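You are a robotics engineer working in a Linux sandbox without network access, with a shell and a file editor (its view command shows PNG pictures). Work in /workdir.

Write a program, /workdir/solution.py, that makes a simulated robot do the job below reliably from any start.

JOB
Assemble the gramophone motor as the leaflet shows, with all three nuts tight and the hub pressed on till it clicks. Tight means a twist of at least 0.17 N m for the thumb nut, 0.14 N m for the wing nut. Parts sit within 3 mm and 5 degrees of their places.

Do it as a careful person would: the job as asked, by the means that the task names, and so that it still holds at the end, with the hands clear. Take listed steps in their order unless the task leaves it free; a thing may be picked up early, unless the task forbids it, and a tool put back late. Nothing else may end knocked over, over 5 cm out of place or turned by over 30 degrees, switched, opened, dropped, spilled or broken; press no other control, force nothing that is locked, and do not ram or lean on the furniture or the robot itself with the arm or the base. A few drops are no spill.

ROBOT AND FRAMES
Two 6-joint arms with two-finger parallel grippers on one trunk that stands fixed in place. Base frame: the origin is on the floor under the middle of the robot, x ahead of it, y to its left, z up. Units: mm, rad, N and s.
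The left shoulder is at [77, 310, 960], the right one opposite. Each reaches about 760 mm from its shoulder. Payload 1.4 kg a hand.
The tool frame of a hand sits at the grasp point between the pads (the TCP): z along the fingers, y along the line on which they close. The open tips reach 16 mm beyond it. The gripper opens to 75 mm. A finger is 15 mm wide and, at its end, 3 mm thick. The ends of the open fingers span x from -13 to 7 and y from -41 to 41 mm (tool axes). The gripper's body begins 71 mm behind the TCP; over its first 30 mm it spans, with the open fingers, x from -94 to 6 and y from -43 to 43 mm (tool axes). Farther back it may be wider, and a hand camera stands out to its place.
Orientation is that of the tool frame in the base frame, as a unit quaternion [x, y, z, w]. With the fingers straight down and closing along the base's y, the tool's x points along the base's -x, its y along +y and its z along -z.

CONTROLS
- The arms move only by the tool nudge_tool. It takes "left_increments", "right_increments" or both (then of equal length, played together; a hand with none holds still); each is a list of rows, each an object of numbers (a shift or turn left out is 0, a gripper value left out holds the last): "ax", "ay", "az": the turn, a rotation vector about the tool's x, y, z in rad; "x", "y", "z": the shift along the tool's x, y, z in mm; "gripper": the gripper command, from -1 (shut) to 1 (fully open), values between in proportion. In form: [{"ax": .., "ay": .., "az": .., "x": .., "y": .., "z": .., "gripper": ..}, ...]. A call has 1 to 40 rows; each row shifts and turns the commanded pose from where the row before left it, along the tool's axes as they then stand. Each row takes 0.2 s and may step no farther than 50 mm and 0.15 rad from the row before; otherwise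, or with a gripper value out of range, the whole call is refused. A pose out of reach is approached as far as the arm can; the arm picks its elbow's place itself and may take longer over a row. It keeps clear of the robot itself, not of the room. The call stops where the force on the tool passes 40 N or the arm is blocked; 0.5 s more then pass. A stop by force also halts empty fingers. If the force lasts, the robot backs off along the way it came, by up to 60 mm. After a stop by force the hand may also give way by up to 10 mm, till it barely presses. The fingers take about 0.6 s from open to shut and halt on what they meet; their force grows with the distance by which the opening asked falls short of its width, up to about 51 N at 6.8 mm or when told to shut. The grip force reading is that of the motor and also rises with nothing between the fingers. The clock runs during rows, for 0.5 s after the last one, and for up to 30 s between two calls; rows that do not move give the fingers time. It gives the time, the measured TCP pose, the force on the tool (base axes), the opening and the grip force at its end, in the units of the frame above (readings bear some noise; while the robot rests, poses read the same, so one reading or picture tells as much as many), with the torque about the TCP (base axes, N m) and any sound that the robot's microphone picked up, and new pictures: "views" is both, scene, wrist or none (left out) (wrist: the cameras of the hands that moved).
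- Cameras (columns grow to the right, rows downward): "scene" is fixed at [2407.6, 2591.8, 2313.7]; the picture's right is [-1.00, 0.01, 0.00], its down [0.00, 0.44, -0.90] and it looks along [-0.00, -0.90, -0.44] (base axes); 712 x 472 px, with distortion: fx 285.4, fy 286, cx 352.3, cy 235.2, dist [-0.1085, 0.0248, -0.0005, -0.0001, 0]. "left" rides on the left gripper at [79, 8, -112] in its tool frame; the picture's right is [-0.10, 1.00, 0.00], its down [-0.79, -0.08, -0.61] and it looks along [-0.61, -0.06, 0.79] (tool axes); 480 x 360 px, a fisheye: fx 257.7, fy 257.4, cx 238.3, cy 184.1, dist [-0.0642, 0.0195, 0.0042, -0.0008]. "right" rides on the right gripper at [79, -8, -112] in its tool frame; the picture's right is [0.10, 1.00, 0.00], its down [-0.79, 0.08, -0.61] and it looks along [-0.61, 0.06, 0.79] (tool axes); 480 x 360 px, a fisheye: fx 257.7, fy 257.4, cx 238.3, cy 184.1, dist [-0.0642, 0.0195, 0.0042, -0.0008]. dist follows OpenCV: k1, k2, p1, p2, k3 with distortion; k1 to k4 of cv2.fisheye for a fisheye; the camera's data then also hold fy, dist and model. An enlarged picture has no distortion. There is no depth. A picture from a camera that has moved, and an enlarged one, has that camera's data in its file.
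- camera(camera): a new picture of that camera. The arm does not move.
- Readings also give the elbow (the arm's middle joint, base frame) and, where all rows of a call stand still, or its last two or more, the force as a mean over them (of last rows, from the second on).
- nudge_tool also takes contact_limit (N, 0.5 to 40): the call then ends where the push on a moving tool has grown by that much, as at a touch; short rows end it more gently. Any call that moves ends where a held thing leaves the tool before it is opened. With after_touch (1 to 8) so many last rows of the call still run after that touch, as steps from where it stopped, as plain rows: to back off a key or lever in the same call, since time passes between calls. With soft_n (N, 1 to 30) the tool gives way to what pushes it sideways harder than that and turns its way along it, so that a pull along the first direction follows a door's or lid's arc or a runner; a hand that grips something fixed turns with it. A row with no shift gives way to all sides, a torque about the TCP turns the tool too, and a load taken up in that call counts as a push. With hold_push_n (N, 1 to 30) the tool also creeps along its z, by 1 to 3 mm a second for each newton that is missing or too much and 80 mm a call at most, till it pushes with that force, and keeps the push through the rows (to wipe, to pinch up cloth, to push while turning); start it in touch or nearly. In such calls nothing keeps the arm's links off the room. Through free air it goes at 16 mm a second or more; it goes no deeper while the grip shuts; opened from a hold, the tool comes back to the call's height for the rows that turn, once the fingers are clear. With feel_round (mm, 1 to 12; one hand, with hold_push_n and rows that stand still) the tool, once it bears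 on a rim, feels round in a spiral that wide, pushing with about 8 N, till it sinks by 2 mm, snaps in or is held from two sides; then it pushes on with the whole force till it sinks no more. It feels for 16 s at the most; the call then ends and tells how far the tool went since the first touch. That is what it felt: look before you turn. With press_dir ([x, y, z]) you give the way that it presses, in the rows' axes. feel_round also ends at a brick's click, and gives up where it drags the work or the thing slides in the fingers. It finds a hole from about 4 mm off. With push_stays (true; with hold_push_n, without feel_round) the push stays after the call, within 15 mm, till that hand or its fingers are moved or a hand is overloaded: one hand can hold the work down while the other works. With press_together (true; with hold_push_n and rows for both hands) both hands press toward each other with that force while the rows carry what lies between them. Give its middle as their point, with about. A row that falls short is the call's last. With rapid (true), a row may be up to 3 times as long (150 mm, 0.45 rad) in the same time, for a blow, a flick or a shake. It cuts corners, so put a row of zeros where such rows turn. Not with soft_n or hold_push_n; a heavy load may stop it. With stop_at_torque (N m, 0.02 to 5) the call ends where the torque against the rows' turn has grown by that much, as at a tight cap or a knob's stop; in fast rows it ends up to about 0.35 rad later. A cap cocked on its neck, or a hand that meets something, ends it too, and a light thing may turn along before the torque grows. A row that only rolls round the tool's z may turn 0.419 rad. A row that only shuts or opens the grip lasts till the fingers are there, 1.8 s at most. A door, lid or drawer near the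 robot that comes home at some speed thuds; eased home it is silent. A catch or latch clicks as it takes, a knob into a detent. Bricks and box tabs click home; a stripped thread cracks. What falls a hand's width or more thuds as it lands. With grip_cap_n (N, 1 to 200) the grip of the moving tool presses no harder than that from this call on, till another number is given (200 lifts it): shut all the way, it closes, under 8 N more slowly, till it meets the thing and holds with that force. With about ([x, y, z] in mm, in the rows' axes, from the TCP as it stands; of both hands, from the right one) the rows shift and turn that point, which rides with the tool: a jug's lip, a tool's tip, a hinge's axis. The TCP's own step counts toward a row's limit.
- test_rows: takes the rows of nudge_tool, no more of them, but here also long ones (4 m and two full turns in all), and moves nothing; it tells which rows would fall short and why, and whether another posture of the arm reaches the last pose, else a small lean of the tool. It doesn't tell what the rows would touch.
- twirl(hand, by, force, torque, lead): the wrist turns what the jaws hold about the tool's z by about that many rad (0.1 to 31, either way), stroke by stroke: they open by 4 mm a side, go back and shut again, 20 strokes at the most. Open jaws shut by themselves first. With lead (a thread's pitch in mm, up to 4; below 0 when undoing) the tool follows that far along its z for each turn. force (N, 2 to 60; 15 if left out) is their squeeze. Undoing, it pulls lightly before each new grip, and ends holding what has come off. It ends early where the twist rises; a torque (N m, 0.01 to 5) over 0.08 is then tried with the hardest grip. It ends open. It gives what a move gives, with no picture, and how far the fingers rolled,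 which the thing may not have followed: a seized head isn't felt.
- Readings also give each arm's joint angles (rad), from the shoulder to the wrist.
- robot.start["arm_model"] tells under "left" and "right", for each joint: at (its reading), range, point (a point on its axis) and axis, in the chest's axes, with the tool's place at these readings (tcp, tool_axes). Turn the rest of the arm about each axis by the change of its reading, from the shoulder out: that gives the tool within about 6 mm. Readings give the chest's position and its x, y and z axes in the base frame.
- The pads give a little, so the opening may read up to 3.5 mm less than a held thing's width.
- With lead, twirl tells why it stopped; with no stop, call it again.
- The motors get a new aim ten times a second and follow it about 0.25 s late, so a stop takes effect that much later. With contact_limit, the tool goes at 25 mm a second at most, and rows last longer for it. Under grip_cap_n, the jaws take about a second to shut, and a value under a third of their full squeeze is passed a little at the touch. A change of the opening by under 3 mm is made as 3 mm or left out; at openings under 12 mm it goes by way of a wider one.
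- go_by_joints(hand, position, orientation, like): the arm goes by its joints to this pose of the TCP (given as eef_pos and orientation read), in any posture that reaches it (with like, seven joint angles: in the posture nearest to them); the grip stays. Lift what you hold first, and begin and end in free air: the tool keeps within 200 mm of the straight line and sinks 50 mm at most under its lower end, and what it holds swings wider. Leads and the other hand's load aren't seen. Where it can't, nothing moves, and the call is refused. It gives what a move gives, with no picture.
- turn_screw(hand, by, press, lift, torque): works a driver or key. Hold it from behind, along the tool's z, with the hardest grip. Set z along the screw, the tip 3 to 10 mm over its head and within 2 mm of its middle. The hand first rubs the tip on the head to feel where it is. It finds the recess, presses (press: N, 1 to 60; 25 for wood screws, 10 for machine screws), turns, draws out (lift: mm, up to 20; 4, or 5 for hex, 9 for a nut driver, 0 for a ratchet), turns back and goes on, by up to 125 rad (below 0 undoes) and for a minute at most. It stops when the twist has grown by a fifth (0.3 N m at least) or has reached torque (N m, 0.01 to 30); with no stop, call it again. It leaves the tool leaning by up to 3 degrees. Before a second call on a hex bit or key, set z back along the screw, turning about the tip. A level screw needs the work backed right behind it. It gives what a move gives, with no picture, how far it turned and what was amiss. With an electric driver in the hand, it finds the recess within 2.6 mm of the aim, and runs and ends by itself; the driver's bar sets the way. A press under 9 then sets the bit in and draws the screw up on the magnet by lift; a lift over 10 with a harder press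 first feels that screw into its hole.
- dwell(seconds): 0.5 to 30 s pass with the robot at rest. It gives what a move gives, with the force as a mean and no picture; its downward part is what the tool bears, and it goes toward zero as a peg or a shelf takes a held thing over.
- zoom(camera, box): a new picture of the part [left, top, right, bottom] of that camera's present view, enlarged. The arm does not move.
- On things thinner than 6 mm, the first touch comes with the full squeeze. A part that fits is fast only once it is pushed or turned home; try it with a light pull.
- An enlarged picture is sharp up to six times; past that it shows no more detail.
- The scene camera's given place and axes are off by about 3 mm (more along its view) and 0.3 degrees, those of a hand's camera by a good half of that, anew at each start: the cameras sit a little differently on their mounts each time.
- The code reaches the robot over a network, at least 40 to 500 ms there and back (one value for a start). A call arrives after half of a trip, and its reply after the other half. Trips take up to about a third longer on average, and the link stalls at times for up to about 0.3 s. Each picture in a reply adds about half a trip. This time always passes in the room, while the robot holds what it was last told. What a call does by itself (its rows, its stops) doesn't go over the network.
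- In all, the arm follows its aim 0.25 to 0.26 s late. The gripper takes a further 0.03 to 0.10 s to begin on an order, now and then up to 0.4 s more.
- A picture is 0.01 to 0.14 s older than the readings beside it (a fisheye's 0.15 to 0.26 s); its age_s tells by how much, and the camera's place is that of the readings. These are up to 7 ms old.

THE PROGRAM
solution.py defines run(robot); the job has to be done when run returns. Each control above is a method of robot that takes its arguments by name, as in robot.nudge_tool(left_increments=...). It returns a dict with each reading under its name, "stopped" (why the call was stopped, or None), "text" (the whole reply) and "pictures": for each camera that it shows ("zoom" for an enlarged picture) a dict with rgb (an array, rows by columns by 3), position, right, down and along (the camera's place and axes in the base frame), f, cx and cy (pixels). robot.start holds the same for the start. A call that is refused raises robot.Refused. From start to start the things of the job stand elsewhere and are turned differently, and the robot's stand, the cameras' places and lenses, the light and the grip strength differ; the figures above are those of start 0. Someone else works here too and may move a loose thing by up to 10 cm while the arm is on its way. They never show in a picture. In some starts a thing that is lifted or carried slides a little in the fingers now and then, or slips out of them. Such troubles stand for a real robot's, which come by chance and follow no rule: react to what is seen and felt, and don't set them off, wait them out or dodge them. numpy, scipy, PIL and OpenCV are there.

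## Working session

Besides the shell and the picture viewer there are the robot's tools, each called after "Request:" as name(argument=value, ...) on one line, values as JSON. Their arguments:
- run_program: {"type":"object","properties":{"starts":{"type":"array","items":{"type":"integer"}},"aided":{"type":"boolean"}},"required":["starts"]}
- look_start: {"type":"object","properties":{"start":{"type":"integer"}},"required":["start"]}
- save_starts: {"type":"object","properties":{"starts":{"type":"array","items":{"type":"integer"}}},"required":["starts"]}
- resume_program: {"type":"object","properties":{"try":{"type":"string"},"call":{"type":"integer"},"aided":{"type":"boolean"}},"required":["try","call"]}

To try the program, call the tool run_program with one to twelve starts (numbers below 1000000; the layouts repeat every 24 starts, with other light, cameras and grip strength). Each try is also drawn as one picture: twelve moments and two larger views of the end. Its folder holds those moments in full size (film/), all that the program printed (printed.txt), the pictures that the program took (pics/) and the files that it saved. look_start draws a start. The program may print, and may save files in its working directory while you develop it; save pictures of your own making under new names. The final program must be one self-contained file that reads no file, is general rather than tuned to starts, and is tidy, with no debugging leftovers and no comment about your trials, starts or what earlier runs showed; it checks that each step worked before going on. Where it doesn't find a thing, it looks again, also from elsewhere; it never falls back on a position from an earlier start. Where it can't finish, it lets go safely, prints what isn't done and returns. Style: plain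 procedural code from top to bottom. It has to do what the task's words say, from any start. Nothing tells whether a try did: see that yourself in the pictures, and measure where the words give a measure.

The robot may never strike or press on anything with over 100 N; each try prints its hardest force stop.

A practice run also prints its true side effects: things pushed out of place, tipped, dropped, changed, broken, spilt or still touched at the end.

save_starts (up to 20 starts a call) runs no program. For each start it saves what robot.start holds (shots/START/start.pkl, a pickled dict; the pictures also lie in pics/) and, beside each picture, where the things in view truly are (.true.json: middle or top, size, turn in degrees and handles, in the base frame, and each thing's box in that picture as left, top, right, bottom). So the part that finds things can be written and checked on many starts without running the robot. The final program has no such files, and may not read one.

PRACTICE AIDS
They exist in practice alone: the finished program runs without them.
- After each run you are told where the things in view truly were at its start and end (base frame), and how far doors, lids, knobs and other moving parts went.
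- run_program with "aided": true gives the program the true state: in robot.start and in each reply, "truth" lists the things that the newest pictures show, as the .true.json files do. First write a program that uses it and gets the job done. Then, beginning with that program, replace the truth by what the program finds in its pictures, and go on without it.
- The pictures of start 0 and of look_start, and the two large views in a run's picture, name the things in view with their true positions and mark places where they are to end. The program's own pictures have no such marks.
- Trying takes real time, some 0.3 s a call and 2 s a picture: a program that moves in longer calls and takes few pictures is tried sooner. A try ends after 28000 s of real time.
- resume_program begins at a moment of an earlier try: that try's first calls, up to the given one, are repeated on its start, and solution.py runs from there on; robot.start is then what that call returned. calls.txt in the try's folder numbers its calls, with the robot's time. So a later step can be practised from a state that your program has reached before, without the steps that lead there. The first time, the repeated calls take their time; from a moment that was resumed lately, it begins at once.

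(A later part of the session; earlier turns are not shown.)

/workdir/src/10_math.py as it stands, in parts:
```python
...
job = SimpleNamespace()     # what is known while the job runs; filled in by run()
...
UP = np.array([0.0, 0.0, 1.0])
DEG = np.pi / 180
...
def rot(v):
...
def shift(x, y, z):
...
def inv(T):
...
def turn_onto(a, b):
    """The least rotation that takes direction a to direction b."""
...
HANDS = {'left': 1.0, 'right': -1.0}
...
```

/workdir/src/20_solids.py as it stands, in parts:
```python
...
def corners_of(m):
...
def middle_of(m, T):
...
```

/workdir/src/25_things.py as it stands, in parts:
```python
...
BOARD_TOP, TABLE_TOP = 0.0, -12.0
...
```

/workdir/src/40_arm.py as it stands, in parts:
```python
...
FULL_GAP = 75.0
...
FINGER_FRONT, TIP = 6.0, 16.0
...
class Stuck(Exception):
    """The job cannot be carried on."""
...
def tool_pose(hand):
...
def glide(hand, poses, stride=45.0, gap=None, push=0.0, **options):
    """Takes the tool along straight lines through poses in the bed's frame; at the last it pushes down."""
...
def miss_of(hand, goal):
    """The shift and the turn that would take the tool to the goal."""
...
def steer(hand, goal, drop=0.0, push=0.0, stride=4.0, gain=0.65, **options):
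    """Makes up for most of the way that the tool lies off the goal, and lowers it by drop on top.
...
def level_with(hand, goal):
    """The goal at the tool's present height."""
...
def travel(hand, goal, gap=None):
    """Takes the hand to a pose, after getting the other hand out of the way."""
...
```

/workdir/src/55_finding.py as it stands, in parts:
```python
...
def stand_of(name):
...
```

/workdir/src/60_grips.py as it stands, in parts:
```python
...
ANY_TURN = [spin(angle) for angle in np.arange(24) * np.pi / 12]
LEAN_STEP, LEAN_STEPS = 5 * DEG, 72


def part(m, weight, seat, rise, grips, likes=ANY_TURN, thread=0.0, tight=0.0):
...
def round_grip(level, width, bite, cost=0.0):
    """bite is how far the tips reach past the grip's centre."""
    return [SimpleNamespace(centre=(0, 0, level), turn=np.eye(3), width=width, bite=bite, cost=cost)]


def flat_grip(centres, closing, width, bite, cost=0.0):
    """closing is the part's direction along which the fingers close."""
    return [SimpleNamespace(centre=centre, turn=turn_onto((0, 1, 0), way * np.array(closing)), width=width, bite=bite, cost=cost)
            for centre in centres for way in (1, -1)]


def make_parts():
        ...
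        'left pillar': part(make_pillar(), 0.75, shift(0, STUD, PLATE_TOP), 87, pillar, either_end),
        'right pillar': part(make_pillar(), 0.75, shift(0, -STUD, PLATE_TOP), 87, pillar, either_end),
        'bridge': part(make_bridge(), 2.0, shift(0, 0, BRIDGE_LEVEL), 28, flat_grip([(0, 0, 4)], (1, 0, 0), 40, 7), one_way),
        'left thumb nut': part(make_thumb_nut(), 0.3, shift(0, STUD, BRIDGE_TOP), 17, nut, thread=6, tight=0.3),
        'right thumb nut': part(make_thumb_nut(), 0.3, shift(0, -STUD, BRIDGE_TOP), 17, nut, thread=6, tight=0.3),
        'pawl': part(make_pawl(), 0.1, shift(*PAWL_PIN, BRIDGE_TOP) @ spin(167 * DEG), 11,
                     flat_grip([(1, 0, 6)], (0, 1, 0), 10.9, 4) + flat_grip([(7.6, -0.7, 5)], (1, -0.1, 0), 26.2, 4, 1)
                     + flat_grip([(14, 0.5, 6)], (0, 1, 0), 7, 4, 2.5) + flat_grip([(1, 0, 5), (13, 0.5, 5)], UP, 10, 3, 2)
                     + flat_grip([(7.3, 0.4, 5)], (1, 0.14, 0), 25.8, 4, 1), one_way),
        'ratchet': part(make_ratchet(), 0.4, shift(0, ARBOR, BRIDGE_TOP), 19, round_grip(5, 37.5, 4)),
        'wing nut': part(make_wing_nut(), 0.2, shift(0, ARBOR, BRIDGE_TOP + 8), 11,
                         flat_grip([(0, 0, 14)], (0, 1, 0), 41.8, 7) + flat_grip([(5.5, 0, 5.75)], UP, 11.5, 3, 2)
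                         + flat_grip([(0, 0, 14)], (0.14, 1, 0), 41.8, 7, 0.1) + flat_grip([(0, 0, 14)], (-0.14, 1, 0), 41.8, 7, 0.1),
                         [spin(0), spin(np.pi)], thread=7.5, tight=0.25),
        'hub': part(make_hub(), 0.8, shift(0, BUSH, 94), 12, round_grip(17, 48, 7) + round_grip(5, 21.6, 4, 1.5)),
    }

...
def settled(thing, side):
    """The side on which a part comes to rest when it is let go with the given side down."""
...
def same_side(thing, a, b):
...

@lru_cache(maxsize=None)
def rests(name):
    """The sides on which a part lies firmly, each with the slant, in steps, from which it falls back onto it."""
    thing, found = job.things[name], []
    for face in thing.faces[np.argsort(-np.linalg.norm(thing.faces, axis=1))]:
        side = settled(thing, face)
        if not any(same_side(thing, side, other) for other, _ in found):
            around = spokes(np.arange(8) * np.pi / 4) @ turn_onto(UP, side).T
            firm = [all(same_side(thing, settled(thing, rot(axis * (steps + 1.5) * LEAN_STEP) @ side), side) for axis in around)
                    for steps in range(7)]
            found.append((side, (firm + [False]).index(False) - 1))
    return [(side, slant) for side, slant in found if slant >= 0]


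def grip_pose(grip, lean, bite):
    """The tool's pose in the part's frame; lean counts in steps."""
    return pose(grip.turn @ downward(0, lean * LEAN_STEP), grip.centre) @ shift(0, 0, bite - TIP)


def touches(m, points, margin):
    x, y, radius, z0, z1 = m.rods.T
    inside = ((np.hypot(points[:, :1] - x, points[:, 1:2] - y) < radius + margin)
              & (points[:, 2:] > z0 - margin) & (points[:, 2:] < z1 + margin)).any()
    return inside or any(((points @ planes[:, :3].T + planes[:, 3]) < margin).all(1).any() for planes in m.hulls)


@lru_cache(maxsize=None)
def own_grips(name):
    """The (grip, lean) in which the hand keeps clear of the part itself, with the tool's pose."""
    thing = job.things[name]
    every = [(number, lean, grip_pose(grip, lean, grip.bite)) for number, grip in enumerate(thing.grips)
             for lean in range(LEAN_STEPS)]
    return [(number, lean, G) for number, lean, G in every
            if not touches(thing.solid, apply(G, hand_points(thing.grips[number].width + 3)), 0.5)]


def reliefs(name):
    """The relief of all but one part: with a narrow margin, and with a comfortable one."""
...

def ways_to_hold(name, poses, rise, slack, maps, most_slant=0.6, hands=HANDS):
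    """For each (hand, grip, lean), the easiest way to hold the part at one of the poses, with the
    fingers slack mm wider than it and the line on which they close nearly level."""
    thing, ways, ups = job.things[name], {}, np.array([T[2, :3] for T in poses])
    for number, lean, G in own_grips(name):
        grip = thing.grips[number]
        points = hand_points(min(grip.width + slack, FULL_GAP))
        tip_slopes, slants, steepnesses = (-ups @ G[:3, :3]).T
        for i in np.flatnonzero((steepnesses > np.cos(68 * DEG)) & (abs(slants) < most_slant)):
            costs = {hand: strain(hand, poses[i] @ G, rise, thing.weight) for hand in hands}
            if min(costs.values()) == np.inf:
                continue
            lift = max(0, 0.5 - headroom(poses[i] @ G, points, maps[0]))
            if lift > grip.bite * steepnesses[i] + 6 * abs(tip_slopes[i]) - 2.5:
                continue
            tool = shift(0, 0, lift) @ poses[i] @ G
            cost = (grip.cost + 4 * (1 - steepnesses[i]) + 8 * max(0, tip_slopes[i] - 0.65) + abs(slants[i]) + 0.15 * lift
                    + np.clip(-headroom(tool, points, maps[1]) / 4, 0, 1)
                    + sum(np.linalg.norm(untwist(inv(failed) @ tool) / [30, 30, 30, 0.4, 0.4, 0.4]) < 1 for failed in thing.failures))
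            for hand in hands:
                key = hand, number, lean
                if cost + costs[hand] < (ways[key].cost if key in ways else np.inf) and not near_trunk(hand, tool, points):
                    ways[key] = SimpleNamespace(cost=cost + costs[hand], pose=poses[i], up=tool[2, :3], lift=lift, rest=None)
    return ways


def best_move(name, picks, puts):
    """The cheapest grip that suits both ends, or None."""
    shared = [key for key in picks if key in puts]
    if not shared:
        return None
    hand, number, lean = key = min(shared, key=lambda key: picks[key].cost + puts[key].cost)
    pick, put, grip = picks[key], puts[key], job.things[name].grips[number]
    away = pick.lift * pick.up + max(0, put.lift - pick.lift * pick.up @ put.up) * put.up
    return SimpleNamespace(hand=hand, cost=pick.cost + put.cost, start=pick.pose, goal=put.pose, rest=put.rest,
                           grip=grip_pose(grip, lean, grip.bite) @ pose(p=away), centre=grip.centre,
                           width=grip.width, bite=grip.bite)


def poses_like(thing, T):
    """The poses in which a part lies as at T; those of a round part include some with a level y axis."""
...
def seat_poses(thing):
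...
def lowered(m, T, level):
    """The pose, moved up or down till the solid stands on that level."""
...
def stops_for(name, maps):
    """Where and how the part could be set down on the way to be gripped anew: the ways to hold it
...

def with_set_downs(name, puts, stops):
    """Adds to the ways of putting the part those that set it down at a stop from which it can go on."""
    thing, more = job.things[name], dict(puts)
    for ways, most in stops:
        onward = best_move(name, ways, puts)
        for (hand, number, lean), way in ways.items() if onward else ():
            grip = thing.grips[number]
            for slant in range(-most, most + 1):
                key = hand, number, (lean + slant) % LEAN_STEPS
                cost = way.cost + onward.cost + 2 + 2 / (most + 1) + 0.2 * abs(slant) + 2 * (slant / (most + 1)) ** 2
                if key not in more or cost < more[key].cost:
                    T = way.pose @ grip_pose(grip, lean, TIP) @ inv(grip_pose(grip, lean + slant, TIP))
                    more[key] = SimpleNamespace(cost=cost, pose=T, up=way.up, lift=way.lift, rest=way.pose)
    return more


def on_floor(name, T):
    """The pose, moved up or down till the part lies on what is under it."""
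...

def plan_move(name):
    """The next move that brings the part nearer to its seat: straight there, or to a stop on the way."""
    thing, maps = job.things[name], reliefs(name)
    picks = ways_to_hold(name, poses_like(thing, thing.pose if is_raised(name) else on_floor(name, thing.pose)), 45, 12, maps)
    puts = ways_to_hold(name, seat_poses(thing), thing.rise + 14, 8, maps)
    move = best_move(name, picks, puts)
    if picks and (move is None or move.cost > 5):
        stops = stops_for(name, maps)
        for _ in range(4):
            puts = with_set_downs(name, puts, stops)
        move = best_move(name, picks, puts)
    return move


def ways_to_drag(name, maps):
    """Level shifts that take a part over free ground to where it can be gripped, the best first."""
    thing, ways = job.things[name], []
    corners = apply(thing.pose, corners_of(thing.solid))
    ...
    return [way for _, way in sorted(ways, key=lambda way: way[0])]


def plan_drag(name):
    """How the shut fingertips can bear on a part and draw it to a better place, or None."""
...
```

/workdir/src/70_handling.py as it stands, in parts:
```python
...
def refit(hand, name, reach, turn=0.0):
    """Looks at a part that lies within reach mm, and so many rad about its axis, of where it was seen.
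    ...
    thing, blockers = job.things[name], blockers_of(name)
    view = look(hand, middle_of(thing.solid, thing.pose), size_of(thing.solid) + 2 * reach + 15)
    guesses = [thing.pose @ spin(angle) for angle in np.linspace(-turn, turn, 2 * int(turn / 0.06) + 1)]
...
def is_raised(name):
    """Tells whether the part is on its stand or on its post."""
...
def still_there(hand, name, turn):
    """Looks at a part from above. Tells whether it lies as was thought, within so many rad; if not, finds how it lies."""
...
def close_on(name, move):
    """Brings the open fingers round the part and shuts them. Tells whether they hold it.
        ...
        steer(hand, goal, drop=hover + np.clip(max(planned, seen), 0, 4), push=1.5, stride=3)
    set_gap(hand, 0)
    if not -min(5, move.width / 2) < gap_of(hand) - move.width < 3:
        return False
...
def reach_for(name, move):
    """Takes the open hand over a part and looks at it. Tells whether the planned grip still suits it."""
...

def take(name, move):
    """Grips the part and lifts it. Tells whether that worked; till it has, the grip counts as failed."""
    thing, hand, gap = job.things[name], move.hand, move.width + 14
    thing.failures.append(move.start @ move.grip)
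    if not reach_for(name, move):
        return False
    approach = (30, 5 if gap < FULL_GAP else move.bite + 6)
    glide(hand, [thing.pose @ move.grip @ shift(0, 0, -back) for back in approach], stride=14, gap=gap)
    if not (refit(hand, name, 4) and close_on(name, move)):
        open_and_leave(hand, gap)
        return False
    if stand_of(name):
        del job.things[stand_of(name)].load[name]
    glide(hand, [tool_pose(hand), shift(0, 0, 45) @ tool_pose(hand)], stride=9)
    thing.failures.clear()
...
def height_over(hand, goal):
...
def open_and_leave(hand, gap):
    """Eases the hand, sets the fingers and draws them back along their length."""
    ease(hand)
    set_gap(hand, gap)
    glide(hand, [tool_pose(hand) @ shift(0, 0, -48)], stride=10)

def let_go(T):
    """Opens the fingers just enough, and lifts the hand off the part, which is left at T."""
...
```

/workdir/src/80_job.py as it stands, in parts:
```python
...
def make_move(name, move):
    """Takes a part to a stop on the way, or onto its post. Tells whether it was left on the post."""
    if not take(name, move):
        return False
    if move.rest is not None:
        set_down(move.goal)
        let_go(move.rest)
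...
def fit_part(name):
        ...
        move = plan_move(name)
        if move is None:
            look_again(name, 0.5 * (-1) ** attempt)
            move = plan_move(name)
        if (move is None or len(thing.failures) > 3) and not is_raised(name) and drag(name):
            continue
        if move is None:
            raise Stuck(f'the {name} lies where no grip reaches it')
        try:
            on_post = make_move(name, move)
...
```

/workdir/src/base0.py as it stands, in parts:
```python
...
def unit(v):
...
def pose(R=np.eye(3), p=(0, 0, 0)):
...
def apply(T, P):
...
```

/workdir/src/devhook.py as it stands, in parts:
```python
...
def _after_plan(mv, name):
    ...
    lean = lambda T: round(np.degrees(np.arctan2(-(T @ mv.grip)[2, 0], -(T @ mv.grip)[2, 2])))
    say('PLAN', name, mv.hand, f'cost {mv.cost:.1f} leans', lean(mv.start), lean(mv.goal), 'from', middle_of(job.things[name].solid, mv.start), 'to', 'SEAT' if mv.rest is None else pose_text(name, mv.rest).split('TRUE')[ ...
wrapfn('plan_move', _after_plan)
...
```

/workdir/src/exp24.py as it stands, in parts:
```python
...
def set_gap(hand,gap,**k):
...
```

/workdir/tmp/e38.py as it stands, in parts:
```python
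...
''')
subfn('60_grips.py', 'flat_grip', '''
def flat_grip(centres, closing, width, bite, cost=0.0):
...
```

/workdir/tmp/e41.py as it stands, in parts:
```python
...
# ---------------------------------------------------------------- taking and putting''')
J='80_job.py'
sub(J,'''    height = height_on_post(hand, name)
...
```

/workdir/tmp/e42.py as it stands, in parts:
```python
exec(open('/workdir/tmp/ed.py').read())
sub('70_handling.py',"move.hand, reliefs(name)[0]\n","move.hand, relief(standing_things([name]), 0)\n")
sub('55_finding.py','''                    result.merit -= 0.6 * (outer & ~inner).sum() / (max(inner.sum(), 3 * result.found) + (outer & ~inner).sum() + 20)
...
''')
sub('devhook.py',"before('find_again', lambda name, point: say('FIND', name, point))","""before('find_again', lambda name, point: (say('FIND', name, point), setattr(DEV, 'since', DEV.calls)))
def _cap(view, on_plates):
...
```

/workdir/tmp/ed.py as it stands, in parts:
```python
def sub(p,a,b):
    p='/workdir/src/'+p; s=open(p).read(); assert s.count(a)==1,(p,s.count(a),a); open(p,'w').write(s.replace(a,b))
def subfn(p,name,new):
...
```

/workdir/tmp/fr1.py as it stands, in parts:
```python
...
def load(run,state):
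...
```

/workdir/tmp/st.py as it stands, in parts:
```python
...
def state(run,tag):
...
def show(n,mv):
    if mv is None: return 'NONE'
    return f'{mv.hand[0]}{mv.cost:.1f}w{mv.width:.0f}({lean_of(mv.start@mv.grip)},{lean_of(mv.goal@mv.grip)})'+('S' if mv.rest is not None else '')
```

```bash
cd /workdir && cat > /tmp/e.py <<'E'
exec(open('/workdir/tmp/ed.py').read())
G='60_grips.py'; H='70_handling.py'; J='80_job.py'
sub(G,"LEAN_STEP, LEAN_STEPS = 5 * DEG, 72\n","LEAN_STEP, LEAN_STEPS = 5 * DEG, 72\nFIRM, LIGHT = 200, 5        # caps on the squeeze, N\n")
sub(G,"turn=np.eye(3), width=width, bite=bite, cost=cost)]","turn=np.eye(3), width=width, bite=bite, cost=cost, squeeze=FIRM)]")
subfn(G,'flat_grip','''def flat_grip(centres, closing, width, bite, cost=0.0, squeeze=FIRM):
    """closing is the part's direction along which the fingers close. A light grip can slide a part, but not lift it."""
    return [SimpleNamespace(centre=centre, turn=turn_onto((0, 1, 0), way * np.array(closing)), width=width, bite=bite,
                            cost=cost, squeeze=squeeze) for centre in centres for way in (1, -1)]
''')
sub(G,'''                     + flat_grip([(7.3, 0.4, 5)], (1, 0.14, 0), 25.8, 4, 1), one_way),''',
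'''                     + flat_grip([(7.6, -0.7, 0), (7.6, -0.7, 10), (7.2, -4.7, 5), (8, 3.3, 5)], (1, -0.1, 0), 26.2, 4, 0, LIGHT)
                     + flat_grip([(7.3, 0.4, 0), (7.3, 0.4, 10)], (1, 0.16, 0), 25.8, 4, 0, LIGHT), one_way),''')
sub(G,"def own_grips(name):","def own_grips(name, squeeze):")
sub(G,"             for lean in range(LEAN_STEPS)]\n","             for lean in range(LEAN_STEPS) if grip.squeeze == squeeze]\n")
sub(G,"most_slant=0.6, hands=HANDS):","most_slant=0.6, hands=HANDS, squeeze=FIRM):")
sub(G,"in own_grips(name):","in own_grips(name, squeeze):")
sub(G,"width=grip.width, bite=grip.bite)","width=grip.width, bite=grip.bite, squeeze=grip.squeeze)")
subfn(G,'with_set_downs','''@lru_cache(maxsize=None)
def slants_for(name, number, side, most):
    """The slants, in steps, at which a part in a grip may be let go to lie on a side, each with a cost.
    As a last resort, a very light part is stood on end to topple onto that side."""
    thing, grip = job.things[name], job.things[name].grips[number]
    found = [(slant, 2 / (most + 1) + 0.2 * abs(slant) + 2 * (slant / (most + 1)) ** 2) for slant in range(-most, most + 1)]
    for way in (1, -1) if thing.weight < 0.15 else ():
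        for steps in range(most + 1, LEAN_STEPS // 3):
            further = grip_pose(grip, way * (steps + 3), TIP) @ inv(grip_pose(grip, 0, TIP))
            if not same_side(thing, settled(thing, further[:3, :3] @ side), side):
                break
            found.append((way * steps, 10 + 0.3 * steps))
    return found


def with_set_downs(name, puts, stops):
    """Adds to the ways of putting the part those that set it down at a stop from which it can go on.
    There the fingertips may meet the board a little before the part does."""
    thing, more = job.things[name], dict(puts)
    for ways, most in stops:
        onward = best_move(name, ways, puts)
        for (hand, number, lean), way in ways.items() if onward else ():
            grip = thing.grips[number]
            for slant, risk in slants_for(name, number, tuple(-way.pose[2, :3].round(3)), most):
                key, cost = (hand, number, (lean + slant) % LEAN_STEPS), way.cost + onward.cost + 2 + risk
                if key not in more or cost < more[key].cost:
                    T = way.pose @ grip_pose(grip, lean, TIP) @ inv(grip_pose(grip, lean + slant, TIP))
                    more[key] = SimpleNamespace(cost=cost, pose=T, up=way.up, lift=max(0, way.lift - 3), rest=way.pose)
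    return more
''')
s=open('/workdir/src/'+G).read()
a=s.index('def plan_move'); b=s.index('def ways_to_drag'); c=s.index('def plan_drag')
s=s[:a]+s[b:c].replace('''def ways_to_drag(name, maps):
    """Level shifts that take a part over free ground to where it can be gripped, the best first."""''','''def ways_to_drag(name, T, maps):
    """Level shifts that take a part from T over free ground to where it can be gripped, the best first."""''').replace('thing.pose','T')+'''def plan_slide(name, T, maps):
    """How a light grip can slide a part from T to a better place, or None."""
    picks = ways_to_hold(name, [T], 45, 12, maps, squeeze=LIGHT)
    moves = (best_move(name, picks, ways_to_hold(name, [pose(p=way) @ T], 45, 12, maps, squeeze=LIGHT))
             for way in (ways_to_drag(name, T, maps) if picks else ()))
    return next(filter(None, moves), None)


def plan_move(name):
    """The next move that brings the part nearer to its seat: straight there, to a stop on the way,
    or out of a place where it is hard to grip."""
    thing, maps = job.things[name], reliefs(name)
    T = thing.pose if is_raised(name) else on_floor(name, thing.pose)
    picks = ways_to_hold(name, poses_like(thing, T), 45, 12, maps)
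    puts = ways_to_hold(name, seat_poses(thing), thing.rise + 14, 8, maps)
    move = best_move(name, picks, puts)
    if picks and (move is None or move.cost > 5):
        stops = stops_for(name, maps)
        for _ in range(4):
            puts = with_set_downs(name, puts, stops)
        move = best_move(name, picks, puts)
    if (move is None or len(thing.failures) > 3) and T[2, 3] < BOARD_TOP + 15:
        move = plan_slide(name, T, maps) or move
    return move


'''+s[c:].replace('ways_to_drag(name, maps)','ways_to_drag(name, thing.pose, maps)')
open('/workdir/src/'+G,'w').write(s)

sub(H,"    set_gap(hand, 0)\n    if not -min","    set_gap(hand, 0, grip_cap_n=move.squeeze)\n    if not -min")
sub(H,"    set_gap(hand, gap)\n    glide(hand, [tool_pose(hand) @ shift(0, 0, -48)]","    set_gap(hand, gap, grip_cap_n=FIRM)\n    glide(hand, [tool_pose(hand) @ shift(0, 0, -48)]")
subfn(H,'take','''def take(name, move):
    """Grips the part where it lies. Tells whether that worked."""
    thing, hand, gap = job.things[name], move.hand, move.width + 14
    if not reach_for(name, move):
        return False
    approach = (30, 5 if gap < FULL_GAP else move.bite + 6)
    glide(hand, [thing.pose @ move.grip @ shift(0, 0, -back) for back in approach], stride=14, gap=gap)
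    if not (refit(hand, name, 4) and close_on(name, move)):
        open_and_leave(hand, gap)
        return False
    if stand_of(name):
        del job.things[stand_of(name)].load[name]
    return True
''')
subfn(H,'drag','''def pull(hand, way):
    """Shifts the hand along the floor, as far as it goes easily."""
    end = pose(p=way) @ tool_pose(hand)
    for _ in range(8):
        way_left = np.linalg.norm(miss_of(hand, end)[:2])
        if way_left < 3 or np.linalg.norm((job.aims[hand] - job.read_poses[hand])[:2, 3]) > 35:
            break
        steer(hand, level_with(hand, end), gain=min(1, 15 / way_left))


def drag(name):
    """Draws a part that no grip reaches to a better place, under the shut fingertips."""
    thing = job.things[name]
    planned = thing.pose = on_floor(name, thing.pose)
    plan = plan_drag(name)
    if plan is None:
        raise Stuck(f'the {name} lies where no grip reaches it')
    hand = plan.hand
    travel(hand, plan.tool @ shift(0, 0, -45), gap=0)
    if not still_there(hand, name, 25 * DEG):
        return
    start = pose(p=middle_of(thing.solid, thing.pose) - middle_of(thing.solid, planned)) @ plan.tool
    glide(hand, [shift(0, 0, 15) @ start], stride=10)
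    for height in (9, 5):
        steer(hand, shift(0, 0, height) @ start, gain=0.9)
    steer(hand, level_with(hand, start), drop=height_over(hand, start), push=2.5)
    pull(hand, plan.way)
    thing.pose = pose(p=(tool_pose(hand) - start)[:3, 3] * [1, 1, 0]) @ thing.pose
    glide(hand, [tool_pose(hand), shift(0, 0, 40) @ tool_pose(hand)], stride=10)
''')
sub(J,'''        if (move is None or len(thing.failures) > 3) and not is_raised(name) and drag(name):
            continue
        if move is None:
            raise Stuck(f'the {name} lies where no grip reaches it')
''','''        if move is None:
            drag(name)
            continue
''')
sub(J,'''    if not take(name, move):
        return False
    if move.rest is not None:
''','''    hand, failures = move.hand, job.things[name].failures
    failures.append(move.start @ move.grip)         # a grip counts as failed till it has moved the part
    if not take(name, move):
        return False
    if move.squeeze == LIGHT:
        pull(hand, (move.goal - move.start)[:3, 3])
        failures.clear()
        let_go(tool_pose(hand) @ job.held.pose)
        return False
    glide(hand, [tool_pose(hand), shift(0, 0, 45) @ tool_pose(hand)], stride=9)
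    failures.clear()
    if move.rest is not None:
''')
sub('devhook.py',"'to', 'SEAT' if mv.rest is None else","f'w{mv.width:.0f} to', f'SLIDE {(mv.goal-mv.start)[:2,3]}' if mv.squeeze < 100 else 'SEAT' if mv.rest is None else")
sub('../tmp/st.py',"+('S' if mv.rest is not None else '')","+(f'S{(-mv.rest[2,:3]).round().astype(int)}'.replace(' ','') if mv.rest is not None else '')+(f'L{(mv.goal-mv.start)[:2,3].round().astype(int)}' if mv.squeeze<100 else '')")
E
python3 /tmp/e.py; cat > tmp/t42.py <<'E'
exec(open('/workdir/tmp/st.py').read())
state('040_start127','right_thumb_nut'); n='pawl'; th=job.things[n]
for label,side in (('bad',unit(np.array([0.18,-1,0]))),('good',unit(np.array([0.115,1,0]))),('flat',-UP),('over',UP)):
  for yaw in (90,-99,60,0):
    row=[]
    for gap in (0.5,3,7,12,25):
        T=pose(turn_onto(side,-UP)); T=pose(rot((yaw*DEG-np.arctan2(T[1,0],T[0,0]))*UP))@T
        T=lowered(th.solid,T,-12); th.pose=shift(-140-gap-apply(T,corners_of(th.solid))[:,0].max(),50,0)@T
        if gap==25 and yaw==0: continue
        t=time.time(); row.append(show(n,plan_move(n)))
    print(label,yaw,' | '.join(row),f'{time.time()-t:.0f}s',flush=True)
E
OMP_NUM_THREADS=1 timeout 570 python3 tmp/t42.py
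```

```text
bad 90 NONE | NONE | l1.9w26(5,5)L[-15   0] | l1.2w26(5,5)L[-11  11] | r41.4w10(50,-38)S[010] 7s
bad -99 r4.6w26(-5,-5)L[-21 -21] | r4.4w26(-5,-5)L[-15   0] | r2.2w26(5,5)L[-15   0] | r43.8w10(5,5)S[0-10] | r42.6w10(0,0)S[0-10] 7s
bad 60 NONE | NONE | l37.4w10(-35,53)S[010] | l37.7w10(-35,53)S[010] | r41.2w10(50,-38)S[010] 7s
bad 0 r43.1w10(10,10)S[0-10] | r42.8w10(5,5)S[0-10] | r42.8w10(0,0)S[0-10] | r42.8w10(0,0)S[0-10] 7s
good 90 NONE | r3.2w26(15,15)L[  0 -85] | l1.7w26(5,5)L[-15   0] | l16.5w26(5,5)S[010] | l15.4w26(0,0)S[010] 7s
good -99 r4.0w26(-5,-5)L[-21  21] | r4.1w26(-5,-5)L[-15   0] | r18.0w26(-10,-10)S[010] | l16.9w26(5,5)S[010] | l12.8w26(-15,45)S[00-1] 7s
good 60 NONE | l19.1w10(-18,-18)S[010] | r18.4w10(13,13)S[010] | r14.3w26(-10,50)S[00-1] | r13.9w26(-5,55)S[00-1] 7s
good 0 l17.7w10(8,8)S[010] | l17.5w10(8,8)S[010] | l17.4w10(3,3)S[010] | l17.4w10(3,3)S[010] 7s
flat 90 NONE | r4.7w26(-10,-10)L[-15   0] | r10.0w26(-15,-15)S[00-1] | r5.5w26(15,15) | l2.2w11(15,15) 0s
flat -99 NONE | r2.9w26(-5,-5)L[-21 -21] | r8.9w26(-5,-5)S[00-1] | r5.1w11(35,35) | r2.3w11(15,15) 0s
flat 60 NONE | NONE | l6.1w11(-10,-10)S[00-1] | l3.4w11(15,15) | l2.4w11(15,15) 0s
flat 0 r5.5w11(10,10)S[00-1] | r5.3w11(5,5)S[00-1] | r5.3w11(5,5)S[00-1] | r5.3w11(0,0)S[00-1] 7s
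over 90 l3.9w26(-5,-5)L[-21  21] | l3.8w26(-5,-5)L[-21  21] | l23.4w26(-10,50)S[010] | l22.4w26(-10,50)S[010] | l22.4w11(0,0)S[001] 7s
over -99 NONE | NONE | l1.8w26(5,5)L[-15   0] | r25.6w26(10,10)S[001] | r21.4w26(-15,45)S[010] 7s
over 60 NONE | NONE | l23.8w11(-5,-5)S[001] | r22.7w26(-10,50)S[010] | r22.3w11(0,0)S[001] 7s
over 0 l23.0w11(10,10)S[001] | l22.5w11(5,5)S[001] | l22.3w11(0,0)S[001] | l20.9w26(35,-35)S[010] 7s
```

```bash
cd /workdir && ls && wc -l src/*.py && cat mk.sh
```

```text
__pycache__
mk.sh
old
pics
runs
shots
solution.py
src
start0
tmp
   139 src/10_math.py
   193 src/20_solids.py
   192 src/25_things.py
   212 src/30_vision.py
   409 src/40_arm.py
    99 src/50_survey.py
   298 src/55_finding.py
   323 src/60_grips.py
   367 src/70_handling.py
    96 src/75_fastening.py
   113 src/80_job.py
    95 src/base0.py
   198 src/devhook.py
   149 src/eng0.py
    21 src/exp1.py
    31 src/exp10.py
    13 src/exp11.py
    18 src/exp12.py
    21 src/exp13.py
    36 src/exp14.py
    32 src/exp15.py
    41 src/exp16.py
    32 src/exp17.py
    52 src/exp18.py
    26 src/exp19.py
    28 src/exp2.py
    15 src/exp20.py
    22 src/exp21.py
    18 src/exp22.py
     4 src/exp23.py
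    44 src/exp24.py
     9 src/exp25.py
    28 src/exp3.py
    32 src/exp4.py
    21 src/exp5.py
    58 src/exp6.py
    28 src/exp7.py
    17 src/exp8.py
    20 src/exp9.py
     1 src/first.py
     1 src/full.py
  3552 total
#!/bin/bash
# ./mk.sh            final build;  ./mk.sh expN [state.pkl]   dev build
cd /workdir
cat src/[1-8][0-9]_*.py > solution.py
if [ -n "$1" ]; then
  cat src/devhook.py >> solution.py
  if [ -n "$2" ]; then python3 -c "
import base64,zlib,sys
print('STATE=',repr(base64.b64encode(zlib.compress(open('$2','rb').read(),9)).decode()))" >> solution.py; fi
  cat src/$1.py >> solution.py
fi
python3 -m py_compile solution.py && wc -l solution.py
```

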